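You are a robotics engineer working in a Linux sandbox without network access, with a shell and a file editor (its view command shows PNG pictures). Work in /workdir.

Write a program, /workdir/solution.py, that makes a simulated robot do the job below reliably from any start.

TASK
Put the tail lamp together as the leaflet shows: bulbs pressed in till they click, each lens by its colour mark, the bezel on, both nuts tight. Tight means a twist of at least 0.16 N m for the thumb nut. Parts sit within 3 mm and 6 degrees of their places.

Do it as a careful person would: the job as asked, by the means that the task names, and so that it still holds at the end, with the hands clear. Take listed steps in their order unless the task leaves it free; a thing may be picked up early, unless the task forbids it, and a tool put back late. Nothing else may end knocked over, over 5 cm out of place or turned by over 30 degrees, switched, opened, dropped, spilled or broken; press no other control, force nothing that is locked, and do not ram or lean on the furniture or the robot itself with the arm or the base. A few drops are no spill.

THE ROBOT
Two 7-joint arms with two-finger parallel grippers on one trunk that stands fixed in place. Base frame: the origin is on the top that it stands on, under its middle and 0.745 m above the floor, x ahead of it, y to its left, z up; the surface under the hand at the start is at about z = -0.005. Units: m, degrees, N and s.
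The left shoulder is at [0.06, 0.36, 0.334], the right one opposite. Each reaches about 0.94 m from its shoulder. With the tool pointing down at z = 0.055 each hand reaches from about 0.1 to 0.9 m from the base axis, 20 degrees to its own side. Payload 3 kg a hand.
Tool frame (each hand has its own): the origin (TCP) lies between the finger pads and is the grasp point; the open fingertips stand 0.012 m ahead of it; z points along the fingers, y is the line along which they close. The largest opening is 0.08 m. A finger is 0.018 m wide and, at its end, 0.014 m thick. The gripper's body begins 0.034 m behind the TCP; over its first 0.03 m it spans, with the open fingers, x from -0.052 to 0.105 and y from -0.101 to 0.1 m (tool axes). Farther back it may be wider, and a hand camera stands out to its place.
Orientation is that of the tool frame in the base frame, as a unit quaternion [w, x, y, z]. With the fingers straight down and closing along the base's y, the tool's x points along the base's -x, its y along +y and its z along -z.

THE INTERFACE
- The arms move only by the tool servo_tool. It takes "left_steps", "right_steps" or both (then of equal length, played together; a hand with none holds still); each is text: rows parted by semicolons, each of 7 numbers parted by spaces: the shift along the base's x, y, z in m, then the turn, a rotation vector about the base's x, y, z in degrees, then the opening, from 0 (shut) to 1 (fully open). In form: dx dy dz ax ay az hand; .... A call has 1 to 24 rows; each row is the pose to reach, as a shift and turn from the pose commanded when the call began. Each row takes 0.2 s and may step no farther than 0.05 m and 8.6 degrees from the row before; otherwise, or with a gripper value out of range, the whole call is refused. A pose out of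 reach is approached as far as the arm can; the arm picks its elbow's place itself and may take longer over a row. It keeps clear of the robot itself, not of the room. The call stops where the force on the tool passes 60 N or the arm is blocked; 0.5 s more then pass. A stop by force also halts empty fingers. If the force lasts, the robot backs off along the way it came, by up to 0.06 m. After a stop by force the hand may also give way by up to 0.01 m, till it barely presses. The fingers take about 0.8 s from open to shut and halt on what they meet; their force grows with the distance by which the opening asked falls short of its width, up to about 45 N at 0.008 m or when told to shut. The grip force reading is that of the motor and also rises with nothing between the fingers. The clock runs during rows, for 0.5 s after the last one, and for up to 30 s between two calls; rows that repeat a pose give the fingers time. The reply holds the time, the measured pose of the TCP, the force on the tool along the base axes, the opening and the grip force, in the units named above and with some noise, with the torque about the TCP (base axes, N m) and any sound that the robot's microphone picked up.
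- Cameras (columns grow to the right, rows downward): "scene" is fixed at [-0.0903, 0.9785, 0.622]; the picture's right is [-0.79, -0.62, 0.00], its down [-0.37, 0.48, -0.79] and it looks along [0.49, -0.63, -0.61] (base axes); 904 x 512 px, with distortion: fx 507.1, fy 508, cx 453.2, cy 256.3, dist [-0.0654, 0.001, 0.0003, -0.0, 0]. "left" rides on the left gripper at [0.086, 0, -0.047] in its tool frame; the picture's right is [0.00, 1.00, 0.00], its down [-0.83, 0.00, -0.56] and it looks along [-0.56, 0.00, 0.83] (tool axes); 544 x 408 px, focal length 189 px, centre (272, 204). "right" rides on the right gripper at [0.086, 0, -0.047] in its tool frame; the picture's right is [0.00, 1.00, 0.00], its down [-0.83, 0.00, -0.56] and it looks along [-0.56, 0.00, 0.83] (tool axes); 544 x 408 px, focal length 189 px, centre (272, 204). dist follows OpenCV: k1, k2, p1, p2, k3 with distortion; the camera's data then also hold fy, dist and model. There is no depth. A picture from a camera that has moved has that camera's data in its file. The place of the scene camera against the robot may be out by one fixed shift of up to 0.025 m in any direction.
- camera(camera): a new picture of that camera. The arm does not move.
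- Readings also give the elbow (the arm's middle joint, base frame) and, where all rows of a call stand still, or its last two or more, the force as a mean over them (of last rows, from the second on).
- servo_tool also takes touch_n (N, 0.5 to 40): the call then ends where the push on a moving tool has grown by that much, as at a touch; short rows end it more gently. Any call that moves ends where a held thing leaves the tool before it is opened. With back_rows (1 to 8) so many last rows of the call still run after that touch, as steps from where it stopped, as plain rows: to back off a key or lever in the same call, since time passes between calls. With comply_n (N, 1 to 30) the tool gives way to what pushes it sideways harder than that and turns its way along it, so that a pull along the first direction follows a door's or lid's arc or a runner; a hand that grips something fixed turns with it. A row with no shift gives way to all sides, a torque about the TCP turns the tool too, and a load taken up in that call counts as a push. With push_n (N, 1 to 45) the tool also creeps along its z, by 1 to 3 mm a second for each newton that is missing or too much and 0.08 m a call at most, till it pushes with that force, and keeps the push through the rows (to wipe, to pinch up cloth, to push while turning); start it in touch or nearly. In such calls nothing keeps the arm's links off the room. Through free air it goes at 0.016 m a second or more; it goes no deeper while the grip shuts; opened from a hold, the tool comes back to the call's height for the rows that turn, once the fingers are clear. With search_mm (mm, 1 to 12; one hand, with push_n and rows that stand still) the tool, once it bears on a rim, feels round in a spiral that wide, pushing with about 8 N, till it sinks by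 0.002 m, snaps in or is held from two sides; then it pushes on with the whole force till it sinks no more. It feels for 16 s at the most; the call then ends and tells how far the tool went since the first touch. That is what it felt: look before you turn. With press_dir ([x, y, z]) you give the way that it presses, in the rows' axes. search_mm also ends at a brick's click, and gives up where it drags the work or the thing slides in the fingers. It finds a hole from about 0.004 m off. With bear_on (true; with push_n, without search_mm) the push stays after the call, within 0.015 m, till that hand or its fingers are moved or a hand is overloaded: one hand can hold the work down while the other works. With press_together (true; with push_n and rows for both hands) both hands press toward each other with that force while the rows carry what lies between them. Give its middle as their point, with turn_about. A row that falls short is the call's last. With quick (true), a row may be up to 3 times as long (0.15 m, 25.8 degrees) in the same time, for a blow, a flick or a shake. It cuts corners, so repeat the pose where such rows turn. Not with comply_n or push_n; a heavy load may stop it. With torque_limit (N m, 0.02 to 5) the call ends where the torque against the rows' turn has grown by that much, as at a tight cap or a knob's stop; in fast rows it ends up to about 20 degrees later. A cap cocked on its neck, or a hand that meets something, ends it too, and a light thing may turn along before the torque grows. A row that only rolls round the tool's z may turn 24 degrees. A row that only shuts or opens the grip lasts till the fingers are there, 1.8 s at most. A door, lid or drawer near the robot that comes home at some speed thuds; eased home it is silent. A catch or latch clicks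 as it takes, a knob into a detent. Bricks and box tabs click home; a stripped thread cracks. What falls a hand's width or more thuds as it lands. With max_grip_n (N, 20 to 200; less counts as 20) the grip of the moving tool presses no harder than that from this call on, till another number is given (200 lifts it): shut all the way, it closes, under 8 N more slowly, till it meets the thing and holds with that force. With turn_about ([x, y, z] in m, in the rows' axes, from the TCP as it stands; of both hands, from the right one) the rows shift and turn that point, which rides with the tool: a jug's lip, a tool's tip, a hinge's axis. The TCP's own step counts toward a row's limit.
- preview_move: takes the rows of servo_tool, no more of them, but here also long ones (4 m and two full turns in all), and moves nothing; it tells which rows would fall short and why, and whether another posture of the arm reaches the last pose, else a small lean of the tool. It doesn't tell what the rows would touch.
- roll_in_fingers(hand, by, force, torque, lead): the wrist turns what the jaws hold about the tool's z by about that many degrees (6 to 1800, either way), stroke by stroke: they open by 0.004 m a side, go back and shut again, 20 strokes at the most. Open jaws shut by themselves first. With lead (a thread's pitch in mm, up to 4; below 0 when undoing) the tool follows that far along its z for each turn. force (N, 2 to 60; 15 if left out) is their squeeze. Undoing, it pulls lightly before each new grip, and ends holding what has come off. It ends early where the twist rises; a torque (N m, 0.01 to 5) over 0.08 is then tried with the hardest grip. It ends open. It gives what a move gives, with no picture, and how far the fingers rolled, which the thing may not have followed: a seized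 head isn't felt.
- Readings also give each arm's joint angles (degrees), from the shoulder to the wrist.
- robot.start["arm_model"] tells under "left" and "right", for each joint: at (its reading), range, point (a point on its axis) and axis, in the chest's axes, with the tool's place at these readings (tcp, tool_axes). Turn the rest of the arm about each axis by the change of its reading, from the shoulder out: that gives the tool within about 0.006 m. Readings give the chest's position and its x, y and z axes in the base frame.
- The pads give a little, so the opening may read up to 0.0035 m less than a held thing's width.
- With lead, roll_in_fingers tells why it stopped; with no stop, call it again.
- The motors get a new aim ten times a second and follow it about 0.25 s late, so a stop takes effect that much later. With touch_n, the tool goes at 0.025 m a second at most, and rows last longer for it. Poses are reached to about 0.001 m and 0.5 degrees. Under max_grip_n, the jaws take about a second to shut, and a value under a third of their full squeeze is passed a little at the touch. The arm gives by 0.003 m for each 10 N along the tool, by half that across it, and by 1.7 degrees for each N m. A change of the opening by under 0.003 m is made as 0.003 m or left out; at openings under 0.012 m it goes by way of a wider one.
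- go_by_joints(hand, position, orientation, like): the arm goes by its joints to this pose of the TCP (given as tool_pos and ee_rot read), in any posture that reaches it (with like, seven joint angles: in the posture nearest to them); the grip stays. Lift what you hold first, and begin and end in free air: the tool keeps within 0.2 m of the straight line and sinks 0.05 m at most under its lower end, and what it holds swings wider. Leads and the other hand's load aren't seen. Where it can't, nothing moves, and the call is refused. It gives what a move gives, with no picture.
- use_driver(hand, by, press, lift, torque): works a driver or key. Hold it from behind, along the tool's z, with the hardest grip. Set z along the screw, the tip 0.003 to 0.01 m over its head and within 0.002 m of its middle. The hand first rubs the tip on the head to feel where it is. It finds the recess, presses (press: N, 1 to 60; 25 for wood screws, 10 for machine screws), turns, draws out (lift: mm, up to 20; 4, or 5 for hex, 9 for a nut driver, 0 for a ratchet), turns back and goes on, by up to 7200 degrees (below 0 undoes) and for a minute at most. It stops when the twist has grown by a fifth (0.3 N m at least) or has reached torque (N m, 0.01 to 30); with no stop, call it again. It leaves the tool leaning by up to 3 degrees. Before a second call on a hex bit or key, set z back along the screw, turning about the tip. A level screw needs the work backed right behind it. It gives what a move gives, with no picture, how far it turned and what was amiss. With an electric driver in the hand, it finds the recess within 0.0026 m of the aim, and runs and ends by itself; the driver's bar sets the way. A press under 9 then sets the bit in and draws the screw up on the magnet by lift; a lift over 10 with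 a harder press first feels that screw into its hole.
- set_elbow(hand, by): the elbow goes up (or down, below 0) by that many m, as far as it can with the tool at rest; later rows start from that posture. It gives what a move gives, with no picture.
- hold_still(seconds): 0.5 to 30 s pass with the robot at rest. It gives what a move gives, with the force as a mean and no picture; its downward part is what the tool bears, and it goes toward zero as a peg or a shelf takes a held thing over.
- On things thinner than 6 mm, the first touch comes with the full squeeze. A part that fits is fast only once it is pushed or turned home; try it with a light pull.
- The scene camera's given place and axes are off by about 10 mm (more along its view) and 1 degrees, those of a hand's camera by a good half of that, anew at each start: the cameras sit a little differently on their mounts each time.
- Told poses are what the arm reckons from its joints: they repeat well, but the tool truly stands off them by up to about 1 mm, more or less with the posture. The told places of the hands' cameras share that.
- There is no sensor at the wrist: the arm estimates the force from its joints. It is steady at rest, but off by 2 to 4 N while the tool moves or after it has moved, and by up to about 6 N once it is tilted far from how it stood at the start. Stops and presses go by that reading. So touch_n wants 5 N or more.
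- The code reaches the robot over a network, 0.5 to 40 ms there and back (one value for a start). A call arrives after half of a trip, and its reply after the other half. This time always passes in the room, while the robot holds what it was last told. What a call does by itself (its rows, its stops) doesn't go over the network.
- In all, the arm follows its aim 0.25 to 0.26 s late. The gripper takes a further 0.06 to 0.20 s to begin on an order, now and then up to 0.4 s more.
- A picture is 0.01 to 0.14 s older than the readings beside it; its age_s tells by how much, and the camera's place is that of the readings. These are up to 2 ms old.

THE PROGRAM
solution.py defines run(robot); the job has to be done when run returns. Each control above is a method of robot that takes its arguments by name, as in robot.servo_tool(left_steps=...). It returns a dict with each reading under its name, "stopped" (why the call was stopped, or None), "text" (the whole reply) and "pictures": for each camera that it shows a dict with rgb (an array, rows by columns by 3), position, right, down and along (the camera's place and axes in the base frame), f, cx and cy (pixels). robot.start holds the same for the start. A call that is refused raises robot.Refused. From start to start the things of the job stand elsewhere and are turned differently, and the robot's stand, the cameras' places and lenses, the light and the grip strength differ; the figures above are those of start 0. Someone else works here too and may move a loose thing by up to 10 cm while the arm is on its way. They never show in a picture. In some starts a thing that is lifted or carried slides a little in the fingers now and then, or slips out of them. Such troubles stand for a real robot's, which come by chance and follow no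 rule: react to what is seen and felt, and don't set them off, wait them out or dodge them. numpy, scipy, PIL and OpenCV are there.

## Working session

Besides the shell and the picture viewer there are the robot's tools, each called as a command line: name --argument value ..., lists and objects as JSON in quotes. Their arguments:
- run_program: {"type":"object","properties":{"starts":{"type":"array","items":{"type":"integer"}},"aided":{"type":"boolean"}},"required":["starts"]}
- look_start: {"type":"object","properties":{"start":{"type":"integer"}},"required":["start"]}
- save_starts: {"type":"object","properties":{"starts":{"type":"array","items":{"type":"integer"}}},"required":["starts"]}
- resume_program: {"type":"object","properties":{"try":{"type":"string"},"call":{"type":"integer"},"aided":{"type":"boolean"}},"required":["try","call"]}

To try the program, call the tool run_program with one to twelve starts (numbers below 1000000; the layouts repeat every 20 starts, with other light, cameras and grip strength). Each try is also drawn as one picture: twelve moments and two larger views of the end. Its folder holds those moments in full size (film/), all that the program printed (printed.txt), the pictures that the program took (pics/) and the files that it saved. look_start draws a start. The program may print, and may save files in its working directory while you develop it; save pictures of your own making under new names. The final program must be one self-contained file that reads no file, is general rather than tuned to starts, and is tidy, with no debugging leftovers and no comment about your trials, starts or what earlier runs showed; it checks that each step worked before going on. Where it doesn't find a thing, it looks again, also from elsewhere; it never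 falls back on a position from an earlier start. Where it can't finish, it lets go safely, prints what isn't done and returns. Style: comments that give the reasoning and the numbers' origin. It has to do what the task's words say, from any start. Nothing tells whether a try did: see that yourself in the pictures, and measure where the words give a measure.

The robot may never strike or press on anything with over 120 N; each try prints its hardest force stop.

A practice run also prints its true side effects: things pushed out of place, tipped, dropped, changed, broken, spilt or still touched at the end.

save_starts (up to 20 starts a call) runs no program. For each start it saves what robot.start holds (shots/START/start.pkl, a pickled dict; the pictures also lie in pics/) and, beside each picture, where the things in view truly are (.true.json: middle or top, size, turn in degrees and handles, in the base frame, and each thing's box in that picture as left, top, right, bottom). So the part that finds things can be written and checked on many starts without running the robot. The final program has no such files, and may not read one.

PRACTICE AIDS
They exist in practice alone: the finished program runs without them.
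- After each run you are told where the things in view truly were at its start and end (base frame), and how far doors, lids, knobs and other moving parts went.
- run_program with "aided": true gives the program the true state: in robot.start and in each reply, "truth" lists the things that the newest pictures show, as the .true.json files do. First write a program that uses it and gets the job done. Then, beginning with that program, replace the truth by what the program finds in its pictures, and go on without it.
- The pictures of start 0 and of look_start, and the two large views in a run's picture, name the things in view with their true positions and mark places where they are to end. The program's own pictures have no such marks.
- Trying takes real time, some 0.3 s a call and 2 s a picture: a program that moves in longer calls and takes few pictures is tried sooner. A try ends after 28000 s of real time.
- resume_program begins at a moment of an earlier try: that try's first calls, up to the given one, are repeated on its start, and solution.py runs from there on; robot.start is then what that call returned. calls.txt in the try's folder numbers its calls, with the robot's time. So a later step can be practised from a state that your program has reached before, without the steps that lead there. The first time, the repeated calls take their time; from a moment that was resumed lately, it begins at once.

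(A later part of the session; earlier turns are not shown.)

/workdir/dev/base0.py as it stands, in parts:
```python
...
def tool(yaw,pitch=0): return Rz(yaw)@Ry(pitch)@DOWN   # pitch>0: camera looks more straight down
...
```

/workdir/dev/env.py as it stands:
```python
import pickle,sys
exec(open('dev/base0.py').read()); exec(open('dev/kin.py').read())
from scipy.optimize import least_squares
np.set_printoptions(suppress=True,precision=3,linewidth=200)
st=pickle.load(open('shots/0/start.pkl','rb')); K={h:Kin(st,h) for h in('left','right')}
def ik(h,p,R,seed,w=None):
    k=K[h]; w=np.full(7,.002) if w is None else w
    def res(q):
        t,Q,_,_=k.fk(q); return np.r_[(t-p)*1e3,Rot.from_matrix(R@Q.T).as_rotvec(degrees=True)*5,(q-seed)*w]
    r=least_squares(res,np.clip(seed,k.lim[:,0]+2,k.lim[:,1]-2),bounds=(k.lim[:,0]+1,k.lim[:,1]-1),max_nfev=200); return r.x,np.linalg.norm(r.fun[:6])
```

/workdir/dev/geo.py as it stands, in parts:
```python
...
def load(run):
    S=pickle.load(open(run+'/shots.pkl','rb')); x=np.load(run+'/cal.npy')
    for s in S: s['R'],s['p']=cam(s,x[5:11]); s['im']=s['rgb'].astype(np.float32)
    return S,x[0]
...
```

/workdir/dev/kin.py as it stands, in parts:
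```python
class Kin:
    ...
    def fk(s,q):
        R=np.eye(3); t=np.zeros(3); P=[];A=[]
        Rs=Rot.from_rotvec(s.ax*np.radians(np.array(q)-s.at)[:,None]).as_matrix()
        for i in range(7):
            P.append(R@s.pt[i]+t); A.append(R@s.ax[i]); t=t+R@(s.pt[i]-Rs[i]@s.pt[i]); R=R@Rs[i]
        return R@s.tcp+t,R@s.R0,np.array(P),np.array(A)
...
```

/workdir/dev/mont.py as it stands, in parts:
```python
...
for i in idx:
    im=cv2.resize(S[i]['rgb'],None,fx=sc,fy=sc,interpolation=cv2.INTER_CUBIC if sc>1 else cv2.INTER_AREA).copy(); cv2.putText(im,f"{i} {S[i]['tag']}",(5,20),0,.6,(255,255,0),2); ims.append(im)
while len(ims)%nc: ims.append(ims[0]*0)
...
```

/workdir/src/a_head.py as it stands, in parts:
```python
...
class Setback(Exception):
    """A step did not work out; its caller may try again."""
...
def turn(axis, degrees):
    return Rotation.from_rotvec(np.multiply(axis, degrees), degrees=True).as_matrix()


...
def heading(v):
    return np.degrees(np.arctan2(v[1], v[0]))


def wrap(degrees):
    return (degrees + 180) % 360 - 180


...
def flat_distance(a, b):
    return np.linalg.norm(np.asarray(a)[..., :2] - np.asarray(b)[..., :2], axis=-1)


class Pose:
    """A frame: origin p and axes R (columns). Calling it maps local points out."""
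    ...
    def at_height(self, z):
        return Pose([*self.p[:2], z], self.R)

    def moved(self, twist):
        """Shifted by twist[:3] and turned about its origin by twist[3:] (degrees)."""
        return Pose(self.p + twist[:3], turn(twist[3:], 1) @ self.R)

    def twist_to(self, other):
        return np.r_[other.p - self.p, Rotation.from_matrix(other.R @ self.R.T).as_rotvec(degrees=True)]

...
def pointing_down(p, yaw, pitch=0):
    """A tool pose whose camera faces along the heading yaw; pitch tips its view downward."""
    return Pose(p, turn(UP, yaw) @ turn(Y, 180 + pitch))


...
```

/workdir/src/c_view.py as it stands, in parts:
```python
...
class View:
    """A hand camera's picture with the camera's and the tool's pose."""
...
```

```bash
cd /workdir; cat > dev/z.py <<'E'
exec(open('dev/env.py').read())
for O,dip in (([.36,.05,.2],12),([.38,.06,.2],12),([.38,.06,.23],25)):
    O=np.array(O); a=np.array([0,-np.cos(np.radians(dip)),-np.sin(np.radians(dip))])
    q=np.array([45,0,0,150,0,40,-45.]); print('==',O,dip)
    for t in np.linspace(0,78,5):
        R=tool(-90,dip-12-t); q,e=ik('left',O,R,q); print(t,R[:,2],q.round(),round(e,2),K['left'].fk(q)[2][[3,4]].ravel())
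    for sx in (1,-1):
        z=-a; x=np.array([sx,0,0.]); R=np.c_[x,np.cross(z,x),z]
        for seed in ([20,20,0,140,80,90,0],[20,20,0,140,-80,90,0],[20,20,0,140,80,90,-150],[20,20,0,140,-80,90,-150]):
            q,e=ik('right',O+a*.024,R,np.array(seed,float),np.array([0,0,.01,0,0,0,0])); 
            if e<.1: print('R',sx,q.round(),K['right'].fk(q)[2][[3,4,6]].ravel(),ik('right',O+a*.08,R,q)[0].round())
E
python dev/z.py
```

```text
== [0.36 0.05 0.2 ] 12
0.0 [ 0.  0. -1.] [ 45.  -7.   1. 149.   0.  38. -44.] 0.0 [0.088 0.33  0.658 0.299 0.113 0.407]
19.5 [ 0.    -0.334 -0.943] [ 54. -11.  -9. 157.  32.  23. -73.] 0.0 [0.083 0.35  0.66  0.276 0.143 0.387]
39.0 [ 0.    -0.629 -0.777] [  58.  -11.  -14.  156.   79.   25. -118.] 0.0 [0.088 0.354 0.659 0.282 0.148 0.387]
58.5 [ 0.    -0.853 -0.522] [  55.   -9.  -20.  158.  101.   43. -145.] 0.0 [0.1   0.353 0.658 0.31  0.189 0.37 ]
78.0 [ 0.    -0.978 -0.208] [  50.   -1.  -25.  159.  109.   70. -159.] 0.0 [0.132 0.328 0.651 0.329 0.235 0.324]
R 1 [ 30.  20.   0. 150. 121.  97.  98.] [ 0.222 -0.267  0.602  0.347 -0.194  0.237  0.36  -0.071  0.174] [ 26.  21.  -5. 153. 113. 101.  96.]
R 1 [ 133.   98.  -58.  153. -137.  115. -182.] [-0.1   -0.089  0.246  0.272 -0.177  0.155  0.36  -0.071  0.174] [ 128.   98.  -52.  156. -132.  124. -180.]
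R -1 [ 30.  20.   0. 150. 121.  97. -82.] [ 0.222 -0.267  0.602  0.347 -0.194  0.237  0.36  -0.071  0.174] [ 26.  21.  -5. 153. 113. 101. -84.]
R -1 [ 133.   98.  -57.  153. -137.  115.   -2.] [-0.1   -0.089  0.246  0.272 -0.177  0.155  0.36  -0.071  0.174] [ 128.   98.  -52.  156. -132.  124.   -0.]
R -1 [ 30.  20.   0. 150. 121.  97. -82.] [ 0.222 -0.267  0.602  0.347 -0.194  0.237  0.36  -0.071  0.174] [ 26.  21.  -5. 153. 113. 101. -84.]
R -1 [ -59.  -75.  119.  155. -163.  127.  -23.] [-0.039 -0.051  0.374  0.279 -0.183  0.185  0.36  -0.071  0.174] [ -66.  -77.  123.  159. -161.  138.  -22.]
== [0.38 0.06 0.2 ] 12
0.0 [ 0.  0. -1.] [ 44.  -6.  -1. 148.  -0.  38. -47.] 0.0 [0.095 0.328 0.657 0.316 0.12  0.407]
19.5 [ 0.    -0.334 -0.943] [ 51.  -9.  -9. 155.  32.  24. -76.] 0.0 [0.089 0.345 0.659 0.294 0.149 0.388]
39.0 [ 0.    -0.629 -0.777] [  55.   -9.  -15.  155.   76.   28. -118.] 0.0 [0.093 0.349 0.659 0.303 0.158 0.387]
58.5 [ 0.    -0.853 -0.522] [  51.   -7.  -20.  156.   98.   46. -144.] 0.0 [0.106 0.348 0.657 0.328 0.199 0.369]
78.0 [ 0.    -0.978 -0.208] [  46.    1.  -25.  157.  106.   71. -158.] 0.0 [0.142 0.324 0.648 0.347 0.245 0.323]
R 1 [ 30.  22.   0. 147. 122.  96. 100.] [ 0.228 -0.263  0.596  0.365 -0.184  0.237  0.38  -0.061  0.174] [ 26.  22.  -4. 150. 114. 101.  98.]
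R 1 [ 129.   98.  -60.  149. -140.  115. -183.] [-0.079 -0.077  0.249  0.292 -0.167  0.156  0.38  -0.061  0.174] [ 124.   98.  -55.  153. -135.  125. -181.]
R -1 [ 30.  22.   0. 147. 122.  96. -80.] [ 0.228 -0.263  0.596  0.365 -0.184  0.237  0.38  -0.061  0.174] [ 26.  22.  -4. 150. 114. 101. -82.]
R -1 [ 129.   98.  -60.  149. -140.  115.   -3.] [-0.079 -0.077  0.249  0.292 -0.167  0.156  0.38  -0.061  0.174] [ 124.   98.  -55.  153. -135.  125.   -1.]
R -1 [ 30.  22.   0. 147. 122.  96. -80.] [ 0.228 -0.263  0.596  0.365 -0.184  0.237  0.38  -0.061  0.174] [ 26.  22.  -4. 150. 114. 101. -82.]
R -1 [ -61.  -78.  118.  152. -163.  126.  -21.] [-0.027 -0.047  0.363  0.298 -0.173  0.183  0.38  -0.061  0.174] [ -67.  -80.  122.  155. -161.  136.  -20.]
== [0.38 0.06 0.23] 25
0.0 [-0.     0.225 -0.974] [ 45.  -5.   2. 140. -11.  56. -37.] 0.0 [0.096 0.321 0.656 0.327 0.082 0.448]
19.5 [ 0.    -0.113 -0.994] [ 47. -12.  -5. 150.   6.  38. -53.] 0.0 [0.077 0.352 0.66  0.31  0.136 0.43 ]
39.0 [ 0.    -0.438 -0.899] [ 57. -15. -16. 156.  37.  26. -82.] 0.0 [0.077 0.376 0.66  0.293 0.162 0.41 ]
58.5 [ 0.    -0.713 -0.701] [  62.  -15.  -24.  156.   77.   30. -120.] 0.0 [0.086 0.384 0.659 0.304 0.177 0.407]
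78.0 [ 0.    -0.906 -0.423] [  60.  -12.  -32.  157.   97.   48. -145.] 0.0 [0.099 0.378 0.658 0.329 0.217 0.383]
R 1 [ 27.  27.   2. 145. 122. 110.  97.] [ 0.251 -0.259  0.579  0.369 -0.186  0.211  0.38  -0.052  0.178] [ 24.  30.  -2. 146. 114. 115.  94.]
R 1 [ 29.  27.  -0. 145. 122. 111.  98.] [ 0.248 -0.254  0.579  0.368 -0.186  0.211  0.38  -0.052  0.178] [ 26.  30.  -4. 146. 114. 116.  95.]
R 1 [ 110.   67.  -57.  149. -163.  135. -208.] [ 0.022 -0.046  0.417  0.302 -0.167  0.169  0.38  -0.052  0.178] [ 102.   70.  -52.  151. -161.  144. -206.]
R -1 [ 29.  27.   0. 145. 122. 111. -82.] [ 0.248 -0.254  0.579  0.368 -0.186  0.211  0.38  -0.052  0.178] [ 26.  30.  -4. 146. 114. 116. -85.]
R -1 [ 110.   67.  -57.  149. -163.  135.  -28.] [ 0.022 -0.046  0.417  0.302 -0.167  0.169  0.38  -0.052  0.178] [ 102.   70.  -52.  151. -161.  144.  -26.]
R -1 [ 29.  27.   0. 145. 122. 111. -82.] [ 0.248 -0.254  0.579  0.368 -0.186  0.211  0.38  -0.052  0.178] [ 26.  30.  -4. 146. 114. 116. -85.]
R -1 [ -53.  -95.  122.  146. -128.  117.   -2.] [-0.071 -0.07   0.261  0.292 -0.151  0.136  0.38  -0.052  0.178] [ -57.  -97.  128.  147. -121.  124.    1.]
```

```bash
cd /workdir; cat > src/f_arm.py <<'E'


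# ---------------------------------------------------------------- the arms

FULL_GAP = 0.08
# From the arm model: nearer to its column than this, an arm that points down runs out
# of elbow and has to fold its wrist over. That in turn limits how high it can hover.
FOLD_RADIUS = 0.315
HOVER_BY_RADIUS = [0.16, 0.19, 0.22, FOLD_RADIUS], [0.07, 0.09, 0.105, 0.115]


class Arm:
    """One arm with its gripper and camera. Both arms share the newest readings."""

    def __init__(self, robot, side, readings):
        self.robot, self.side, self.readings = robot, side, readings
        self.sign = 1 if side == "left" else -1
        self.column = np.array([0.06, 0.36 * self.sign, 0])
        # Rows count from the commanded pose, so that one is tracked beside the measured one.
        self.aim, self.opening = self.pose, FULL_GAP
        self.correction = Pose()

    def read(self, name):
        return np.array(self.readings[f"{self.side}_{name}"])

    @property
    def pose(self):
        return Pose(self.read("tool_pos"), Rotation.from_quat(np.roll(self.read("ee_rot"), -1)).as_matrix())

    @property
    def gap(self):
        return float(self.read("finger_gap"))

    def order(self, control, **arguments):
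        try:
            reply = getattr(self.robot, control)(**arguments)
        except self.robot.Refused as refusal:
            raise Setback(f"{control} was refused: {refusal}") from None
        self.readings.clear()
        self.readings.update(reply)
        return reply

    def look(self):
        self.order("hold_still", seconds=0.5)  # the arm settles, and the picture is older than the readings
        picture = self.robot.camera(camera=self.side)["pictures"][self.side]
        return View(picture, self.pose, self.gap, self.correction)

    def slide(self, goal, step=0.03, spin=8, rest=0, **options):
        """Go straight toward goal, by at most step and spin a row; tell whether nothing stopped it."""
        while True:
            twist = self.aim.twist_to(goal)
            count = np.ceil(max(1, np.linalg.norm(twist[:3]) / step, np.linalg.norm(twist[3:]) / spin))
            shares = np.minimum(np.arange(1, count + rest + 1) / count, 1)[:24]
            rows = [" ".join(f"{v:.5f}" for v in (*share * twist, self.opening / FULL_GAP)) for share in shares]
            reply = self.order("servo_tool", **{f"{self.side}_steps": ";".join(rows)}, **options)
            if reply["stopped"] or "out of reach" in reply["text"] or "push_n" in options:
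                self.aim = self.pose
                return False
            self.aim = self.aim.moved(shares[-1] * twist)
            if shares[-1] == 1:
                return True

    def reach(self, goal, **options):
        if not self.slide(goal, **options):
            raise Setback(f"the {self.side} hand was held up on its way")

    def grip(self, opening, force=200):
        self.opening = min(opening, FULL_GAP)
        self.slide(self.aim, max_grip_n=force)

    def bearings(self, pose):
        """Distance and heading of a pose from the column, and the tool's yaw against that heading."""
        azimuth = heading(pose.p - self.column)
        return flat_distance(pose.p, self.column), azimuth, wrap(heading(pose.R[:, 1]) - 90 - azimuth)

    def posture(self, pose):
        """Rough joint angles for a pose that points down: elbow up, last joint (-209 to 119) in range."""
        radius, azimuth, yaw = self.bearings(pose)
        folds = (1, -1) if radius < FOLD_RADIUS else (0,)
        postures = [[-self.sign * azimuth - 30 * fold, 10, 35 * fold, 148, 160 * fold, -25 if fold else 35,
                     wrap(self.sign * yaw - 160 * fold + 45) - 45] for fold in folds]
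        return min(postures, key=lambda angles: abs(angles[6] + 45))

    def can_reach(self, pose):
        radius, _, yaw = self.bearings(pose)
        if radius < 0.21:  # the camera would meet the column unless it is on the far side
            return radius > 0.15 and abs(yaw) > np.interp(radius, [0.16, 0.19, 0.21], [160, 140, 100])
        return radius < FOLD_RADIUS or radius < 0.78 and abs(self.posture(pose)[6] + 45) < 158

    def swing(self, goal, posture):
        orientation = np.roll(Rotation.from_matrix(goal.R).as_quat(), 1)
        reply = self.order("go_by_joints", hand=self.side, position=goal.p.tolist(),
                           orientation=orientation.tolist(), like=[float(angle) for angle in posture])
        self.aim = self.pose if reply["stopped"] else goal
        if reply["stopped"]:
            raise Setback(f"the {self.side} arm was held up on its way")

    def hover(self, pose):
        """The pose, raised if need be so that the hand and its load clear all parts."""
        return pose.at_height(max(pose.p[2], np.interp(self.bearings(pose)[0], *HOVER_BY_RADIUS)))

    def gate(self, pose):
        """The nearest pose on a ring round the column, where the hand is free to turn any way."""
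        radius, azimuth, yaw = self.bearings(pose)
        radius, z = (0.28, 0.125) if radius < FOLD_RADIUS and pose.p[2] < 0.15 else (0.335, max(pose.p[2], 0.125))
        return pointing_down(self.column + turn(UP, azimuth) @ [radius, 0, z], azimuth + yaw)

    def rise(self):
        if self.hover(self.aim).p[2] > self.aim.p[2] + 0.002:
            self.slide(self.hover(self.aim), step=0.02)

    def withdraw(self):
        self.rise()
        self.slide(self.gate(self.aim))

    def travel(self, goal):
        """Go to a pose in free air. Long ways go by the joints, since long rows let the elbow wander."""
        twist, posture, angles = self.aim.twist_to(goal), self.posture(self.gate(goal)), self.read("joint angles")
        same_posture = abs(angles[4] - posture[4]) < 70 and abs(angles[6] - posture[6]) < 60
        if np.linalg.norm(twist[:2]) > 0.12 or not same_posture:
            self.withdraw()
            self.swing(self.gate(goal), posture)
        self.rise()
        if goal.p[2] < self.hover(goal).p[2]:
            self.slide(self.hover(goal))
        self.reach(goal)
E
cat > dev/hook.py <<'E'


# ---- dev hooks
import sys,pickle,time
np.set_printoptions(suppress=True,precision=4,linewidth=200)
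SHOTS=[]; TRUTH={}
class Spy:
    def __init__(s,robot): s._r=robot; s.start=robot.start; s.Refused=robot.Refused; s.n=0; s.last=robot.start; s.log=open('log.txt','w',buffering=1); s.f=open('shots.pk','wb'); s.k=0
    def __getattr__(s,name):
        def call(**kw):
            h=kw.get('hand') or ('right' if 'right_steps' in kw else 'left'); s.n+=1
            short={k:(v if not k.endswith('steps') else '%dx[%s]'%(v.count(';')+1,' '.join('%g'%round(float(a),4 if i<3 else 2) for i,a in enumerate(v.split(';')[-1].split())))) for k,v in kw.items() if k not in('orientation','hand')}
            short=' '.join(f"{k[:6]}={np.round(v,3).tolist() if isinstance(v,list) else v}" for k,v in short.items())
            try: r=getattr(s._r,name)(**kw)
            except s.Refused as e: print(f'#{s.n} REFUSED',name,short,e,file=s.log); raise
            if name=='camera':
                c=kw['camera']; pic=dict(r['pictures'][c]); q=s.last[c+'_ee_rot']
                pic.update(pose=(np.array(s.last[c+'_tool_pos']),Rotation.from_quat([*q[1:],q[0]]).as_matrix()),gap=s.last[c+'_finger_gap'],truth=r.get('truth'),h=c,tag=f'#{s.n}')
                pic['rgb']=cv2.imencode('.png',pic['rgb'],[16,1])[1]; pickle.dump(pic,s.f); s.f.flush(); TRUTH['now']=r.get('truth')
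                print(f'#{s.n} shot {s.k}',file=s.log); s.k+=1
            else:
                s.last=r
                if name!='hold_still' or r.get('heard'):
                    extra=[l for l in r['text'].split('\n') if not l.startswith(('left_','right_','chest','time_s','truth','stopped','left joints allow','right joints allow'))]
                    print(f"#{s.n} t{r['time_s']} {name[:5]} {h[0]} {short} -> {r[h+'_tool_pos']} F{r[h+'_wrist_force']} Tz{r[h+'_torque'][2]} g{r[h+'_finger_gap']}/{r[h+'_finger_force']} q{np.round(r[h+'_joint angles']).astype(int).tolist()}".replace(', ',' '),(r['stopped'] or '')[:60],' '.join(extra)[:260],file=s.log)
            return r
        return call
_run=run
def run(robot):
    spy=Spy(robot); out=sys.stdout; sys.stdout=spy.log; t=time.process_time()
    try: _run(spy)
    finally: sys.stdout=out; print('calls',spy.n,'shots',spy.k,'cpu',round(time.process_time()-t))
E
cat > dev/lib.py <<'E'
import glob,pickle,sys,time,json
for _f in sorted(glob.glob('/workdir/src/[a-f]_*.py')): exec(compile(open(_f).read(),_f,'exec'))
np.set_printoptions(suppress=True,precision=3,linewidth=200)
def shots(run):
    out=[]; f=open(run+'/shots.pk','rb')
    while True:
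        try: s=pickle.load(f)
        except Exception: return out
        s['rgb']=cv2.imdecode(s['rgb'],1); out.append(s)
def view(s,corr=Pose()): return View(s,Pose(*s['pose']),s['gap'],corr)
def montage(ims,nc,name='dev/m.png'):
    ims=[np.uint8(np.clip(i,0,255)) for i in ims]
    while len(ims)%nc: ims.append(ims[0]*0)
    cv2.imwrite(name,np.vstack([np.hstack(ims[r:r+nc]) for r in range(0,len(ims),nc)])[...,::-1])
E
cat > dev/mo.py <<'E'
exec(open('dev/lib.py').read())
S=shots(glob.glob('runs/'+sys.argv[1])[0]); sc=float(sys.argv[2]); ims=[]
for i in [int(a) for a in sys.argv[4:]] or range(len(S)):
    im=cv2.resize(S[i]['rgb'],None,fx=sc,fy=sc,interpolation=cv2.INTER_CUBIC if sc>1 else cv2.INTER_AREA).copy(); cv2.putText(im,f"{i} {S[i]['tag']}",(5,20),0,.6,(255,255,0),2); ims.append(im)
montage(ims,int(sys.argv[3]))
E
cat > dev/ex8.py <<'E'
def run(robot):
    readings=dict(robot.start); left,right=Arm(robot,'left',readings),Arm(robot,'right',readings)
    for arm in (right,left): arm.slide(arm.aim.at_height(max(arm.aim.p[2],0.32)))
    park=pointing_down([0.37,-0.62,0.32],-40); right.swing(park,right.posture(park))
    for az,r,yaw,pitch in ((65,.42,0,25),(30,.44,0,25),(-5,.42,0,25),(-40,.46,0,25),(-62,.66,0,25),(-45,.36,-180,25),(-20,.36,0,0),(30,.35,-180,10)):
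        goal=pointing_down(left.column+turn(UP,az)@[r,0,.29],az+yaw,pitch)
        left.swing(goal,left.posture(goal)); left.look()
E
cat src/[a-f]_*.py dev/ex8.py dev/hook.py > solution.py
```

```text
(no output)
```

run_program --starts '[0,1]' --aided true

```text
start 0: the program ran to its end; ended at 36 s after 27 calls; force stops 0; side effects: none; picture: runs/013_start0/film.png
truly, at the start (base frame, m): lamp body middle [0.313, 0.262, 0.014], turned -58.0 degrees; orange lens middle [0.332, 0.55, 0.023], turned -86.0 degrees; red lens middle [0.32, 0.72, 0.023], turned -86.0 degrees; white lens middle [0.336, 0.635, 0.023], turned -86.0 degrees; chrome bezel middle [0.392, -0.019, 0.01], turned 3.0 degrees; pearl bulb middle [0.2, 0.724, 0.01], turned -59.0 degrees; pearl bulb middle [0.281, 0.657, 0.01], turned -15.0 degrees; pearl bulb middle [0.173, 0.62, 0.01], turned 32.0 degrees; thumb nut middle [0.238, 0.53, 0.008], turned -86.0 degrees; thumb nut middle [0.377, -0.095, 0.008], turned -87.0 degrees; tail lamp leaflet middle [0.557, 0.289, 0.128], turned -89.0 degrees; black parts tray middle [0.394, -0.049, 0.002], turned -87.0 degrees; black parts tray middle [0.286, 0.632, 0.002], turned -86.0 degrees
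truly, at the end (base frame, m): lamp body middle [0.313, 0.262, 0.014], turned -58.0 degrees; orange lens middle [0.332, 0.55, 0.023], turned -86.0 degrees; red lens middle [0.32, 0.72, 0.023], turned -86.0 degrees; white lens middle [0.336, 0.635, 0.023], turned -86.0 degrees; chrome bezel middle [0.392, -0.019, 0.01], turned 3.0 degrees; pearl bulb middle [0.2, 0.724, 0.01], turned -59.0 degrees; pearl bulb middle [0.281, 0.657, 0.01], turned -15.0 degrees; pearl bulb middle [0.173, 0.62, 0.01], turned 32.0 degrees; thumb nut middle [0.238, 0.53, 0.008], turned -86.0 degrees; thumb nut middle [0.377, -0.095, 0.008], turned -87.0 degrees; black parts tray middle [0.286, 0.632, 0.002], turned -86.0 degrees; tail lamp leaflet middle [0.557, 0.289, 0.128], turned -89.0 degrees
calls 27 shots 8 cpu 0

start 1: the program ran to its end; ended at 39 s after 27 calls; force stops 0; side effects: none; picture: runs/013_start1/film.png
truly, at the start (base frame, m): lamp body middle [0.275, 0.348, 0.01], turned 146.0 degrees; orange lens middle [0.341, 0.556, 0.019], turned -83.0 degrees; red lens middle [0.322, 0.725, 0.019], turned -83.0 degrees; white lens middle [0.341, 0.642, 0.019], turned -83.0 degrees; chrome bezel middle [0.375, -0.016, 0.006], turned 8.0 degrees; pearl bulb middle [0.251, 0.719, 0.007], turned -129.0 degrees; pearl bulb middle [0.198, 0.668, 0.007], turned 43.0 degrees; pearl bulb middle [0.18, 0.606, 0.007], turned 54.0 degrees; thumb nut middle [0.248, 0.532, 0.004], turned -83.0 degrees; thumb nut middle [0.365, -0.093, 0.004], turned -82.0 degrees; black parts tray middle [0.379, -0.046, -0.002], turned -82.0 degrees; tail lamp leaflet middle [0.575, 0.305, 0.124], turned -81.0 degrees; black parts tray middle [0.291, 0.636, -0.002], turned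 -83.0 degrees; red t-shirt middle [0.364, -0.275, 0.02], its own corners (two of the hem, then the upper outer ends) [[0.387, -0.283, -0.003], [0.356, -0.272, 0.048], [0.264, -0.285, -0.004], [0.459, -0.261, -0.004]], the middle of its top edge [0.263, -0.2, -0.001], 23% lying open; shallow basket middle [0.364, -0.262, 0.016], turned 7.0 degrees
truly, at the end (base frame, m): lamp body middle [0.275, 0.348, 0.01], turned 146.0 degrees; orange lens middle [0.341, 0.556, 0.019], turned -83.0 degrees; red lens middle [0.322, 0.725, 0.019], turned -83.0 degrees; white lens middle [0.341, 0.642, 0.019], turned -83.0 degrees; chrome bezel middle [0.375, -0.016, 0.006], turned 8.0 degrees; pearl bulb middle [0.251, 0.719, 0.007], turned -129.0 degrees; pearl bulb middle [0.198, 0.668, 0.007], turned 43.0 degrees; pearl bulb middle [0.18, 0.606, 0.007], turned 54.0 degrees; thumb nut middle [0.248, 0.532, 0.004], turned -83.0 degrees; thumb nut middle [0.365, -0.093, 0.004], turned -82.0 degrees; black parts tray middle [0.291, 0.636, -0.002], turned -83.0 degrees; tail lamp leaflet middle [0.575, 0.305, 0.124], turned -81.0 degrees
calls 27 shots 8 cpu 0
```

```bash
cd /workdir; grep -v shot runs/013_start1/log.txt | cut -c1-250; python dev/mo.py 013_start1 0.9 4
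```

```text
#1 t1.2 servo r right_=3x[0 0 0.0803 0 0 0 1] -> [0.5356 0.0166 0.3196] F[0.0 -1.2 3.2] Tz-0.16 g0.08/0.1 q[35 11 4 107 -1 63 39]  
#2 t2.1 servo l left_s=2x[0 0 0.0325 0 0 0 1] -> [0.0685 0.7796 0.3199] F[-0.4 1.1 0.5] Tz0.05 g0.08/0.1 q[-87 -21 -2 143 -1 58 -88]  
#3 t5.0 go_by r positi=[0.37 -0.62 0.32] like=[-39.987 10.0 0.0 148.0 0.0 35.0 0.013] -> [0.3694 -0.6201 0.3203] F[-1.5 -0.3 1.5] Tz-0.15 g0.08/0.1 q[-39 -24 -1 145 0 59 0]  
#4 t7.8 go_by l positi=[0.237 0.741 0.29] like=[-65.0 10.0 0.0 148.0 0.0 35.0 0.0] -> [0.2378 0.7406 0.2898] F[-0.9 -1.1 0.2] Tz0.15 g0.08/0.1 q[-70 -4 5 127 0 82 0]  
#7 t11.4 go_by l positi=[0.441 0.58 0.29] like=[-30.0 10.0 0.0 148.0 0.0 35.0 0.0] -> [0.4406 0.5808 0.2901] F[-1.1 -1.0 0.9] Tz-0.08 g0.08/0.0 q[-50 -1 20 123 0 83 0]  
#10 t15.5 go_by l positi=[0.478 0.323 0.29] like=[5.0 10.0 0.0 148.0 0.0 35.0 0.0] -> [0.4783 0.3229 0.2903] F[0.0 0.9 2.3] Tz-0.01 g0.08/0.0 q[3 -4 2 127 0 82 0]  
#13 t18.2 go_by l positi=[0.412 0.064 0.29] like=[40.0 10.0 0.0 148.0 0.0 35.0 0.0] -> [0.412 0.0639 0.29] F[-0.7 1.0 1.1] Tz0.03 g0.08/0.1 q[39 3 1 119 0 83 0]  
#16 t21.7 go_by l positi=[0.37 -0.223 0.29] like=[62.0 10.0 0.0 148.0 0.0 35.0 0.0] -> [0.3698 -0.2228 0.2899] F[1.4 0.5 1.0] Tz0.16 g0.08/0.1 q[61 43 2 58 -1 104 1]  
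#19 t27.1 go_by l positi=[0.315 0.105 0.29] like=[45.0 10.0 0.0 148.0 0.0 35.0 -180.0] -> [0.3148 0.1056 0.2899] F[1.0 -0.9 -0.2] Tz0.03 g0.08/0.1 q[70 -48 -32 170 -42 33 -152]  
#22 t32.4 go_by l positi=[0.398 0.237 0.29] like=[20.0 10.0 0.0 148.0 0.0 35.0 0.0] -> [0.3979 0.2366 0.2901] F[-0.6 0.1 1.2] Tz0.03 g0.08/0.1 q[20 -31 0 156 0 55 0]  
#25 t38.2 go_by l positi=[0.363 0.535 0.29] like=[-30.0 10.0 0.0 148.0 0.0 35.0 -180.0] -> [0.3633 0.5351 0.2899] F[-0.2 0.2 -0.1] Tz0.1 g0.08/0.0 q[-21 -39 -10 164 -9 45 -173]  
```

View /workdir/dev/m.png

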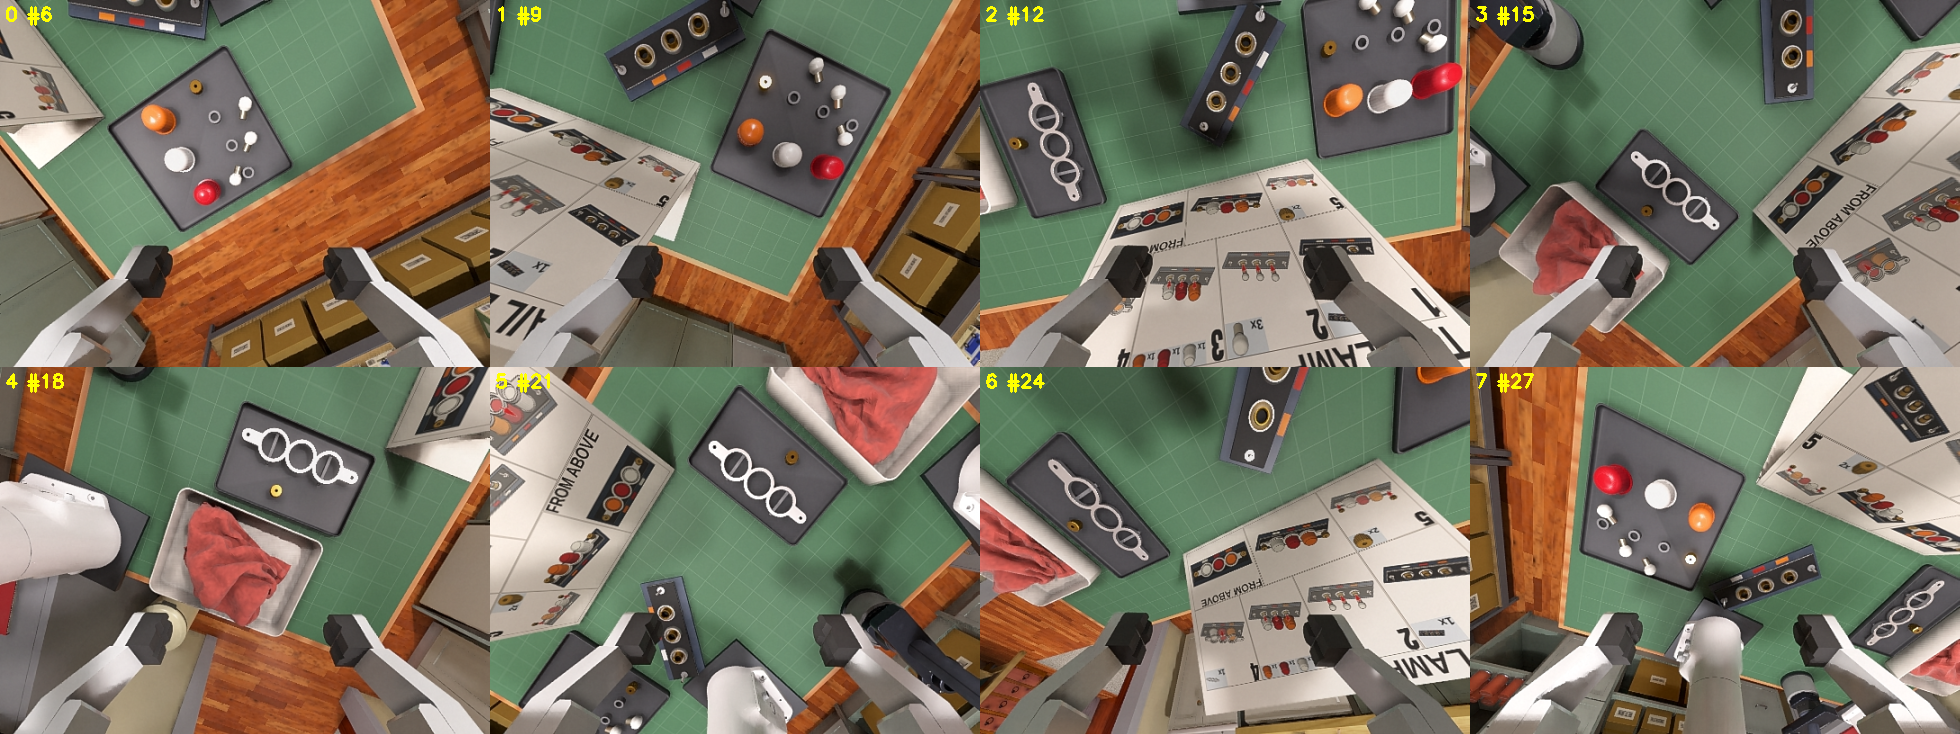

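```bash
cd /workdir; cat > dev/ex8.py <<'E'
def run(robot):
    readings=dict(robot.start); left,right=Arm(robot,'left',readings),Arm(robot,'right',readings)
    for arm in (right,left): arm.slide(arm.aim.at_height(max(arm.aim.p[2],0.32)))
    park=pointing_down([0.37,-0.62,0.32],-40); right.swing(park,right.posture(park)); T={}
    for az,r,yaw,pitch in ((60,.38,0,25),(25,.38,0,25),(-10,.35,0,30),(-45,.38,0,25),(-62,.58,0,25),(-50,.35,80,0)):
        goal=pointing_down(left.column+turn(UP,az)@[r,0,.24],az+yaw,pitch)
        left.swing(goal,left.posture(goal)); left.look()
        for t in TRUTH['now']: T[t['name'],tuple(t['centre'])]=t
    rng=np.random.default_rng(int(left.read('joint angles').sum()*100)%1000)
    for name in ('lamp body','thumb nut','pearl bulb','white lens','chrome bezel'):
        for (n,c),t in sorted(T.items(),key=lambda kv:flat_distance(kv[0][1],left.column)):
            if n==name:
                for yaw in ([t['yaw']] if 'bezel' in n else rng.uniform(-180,180,30)):
                    goal=left.hover(pointing_down(c,yaw))
                    if left.can_reach(goal):
                        print('==',n,np.round(left.bearings(goal),3))
                        try:
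                            left.travel(goal); left.look(); left.reach(goal.at_height(c[2]+.05)); left.look()
                        except Setback as e: print('SETBACK',e)
                        break
                break
E
cat src/[a-f]_*.py dev/ex8.py dev/hook.py > solution.py
```

```text
(no output)
```

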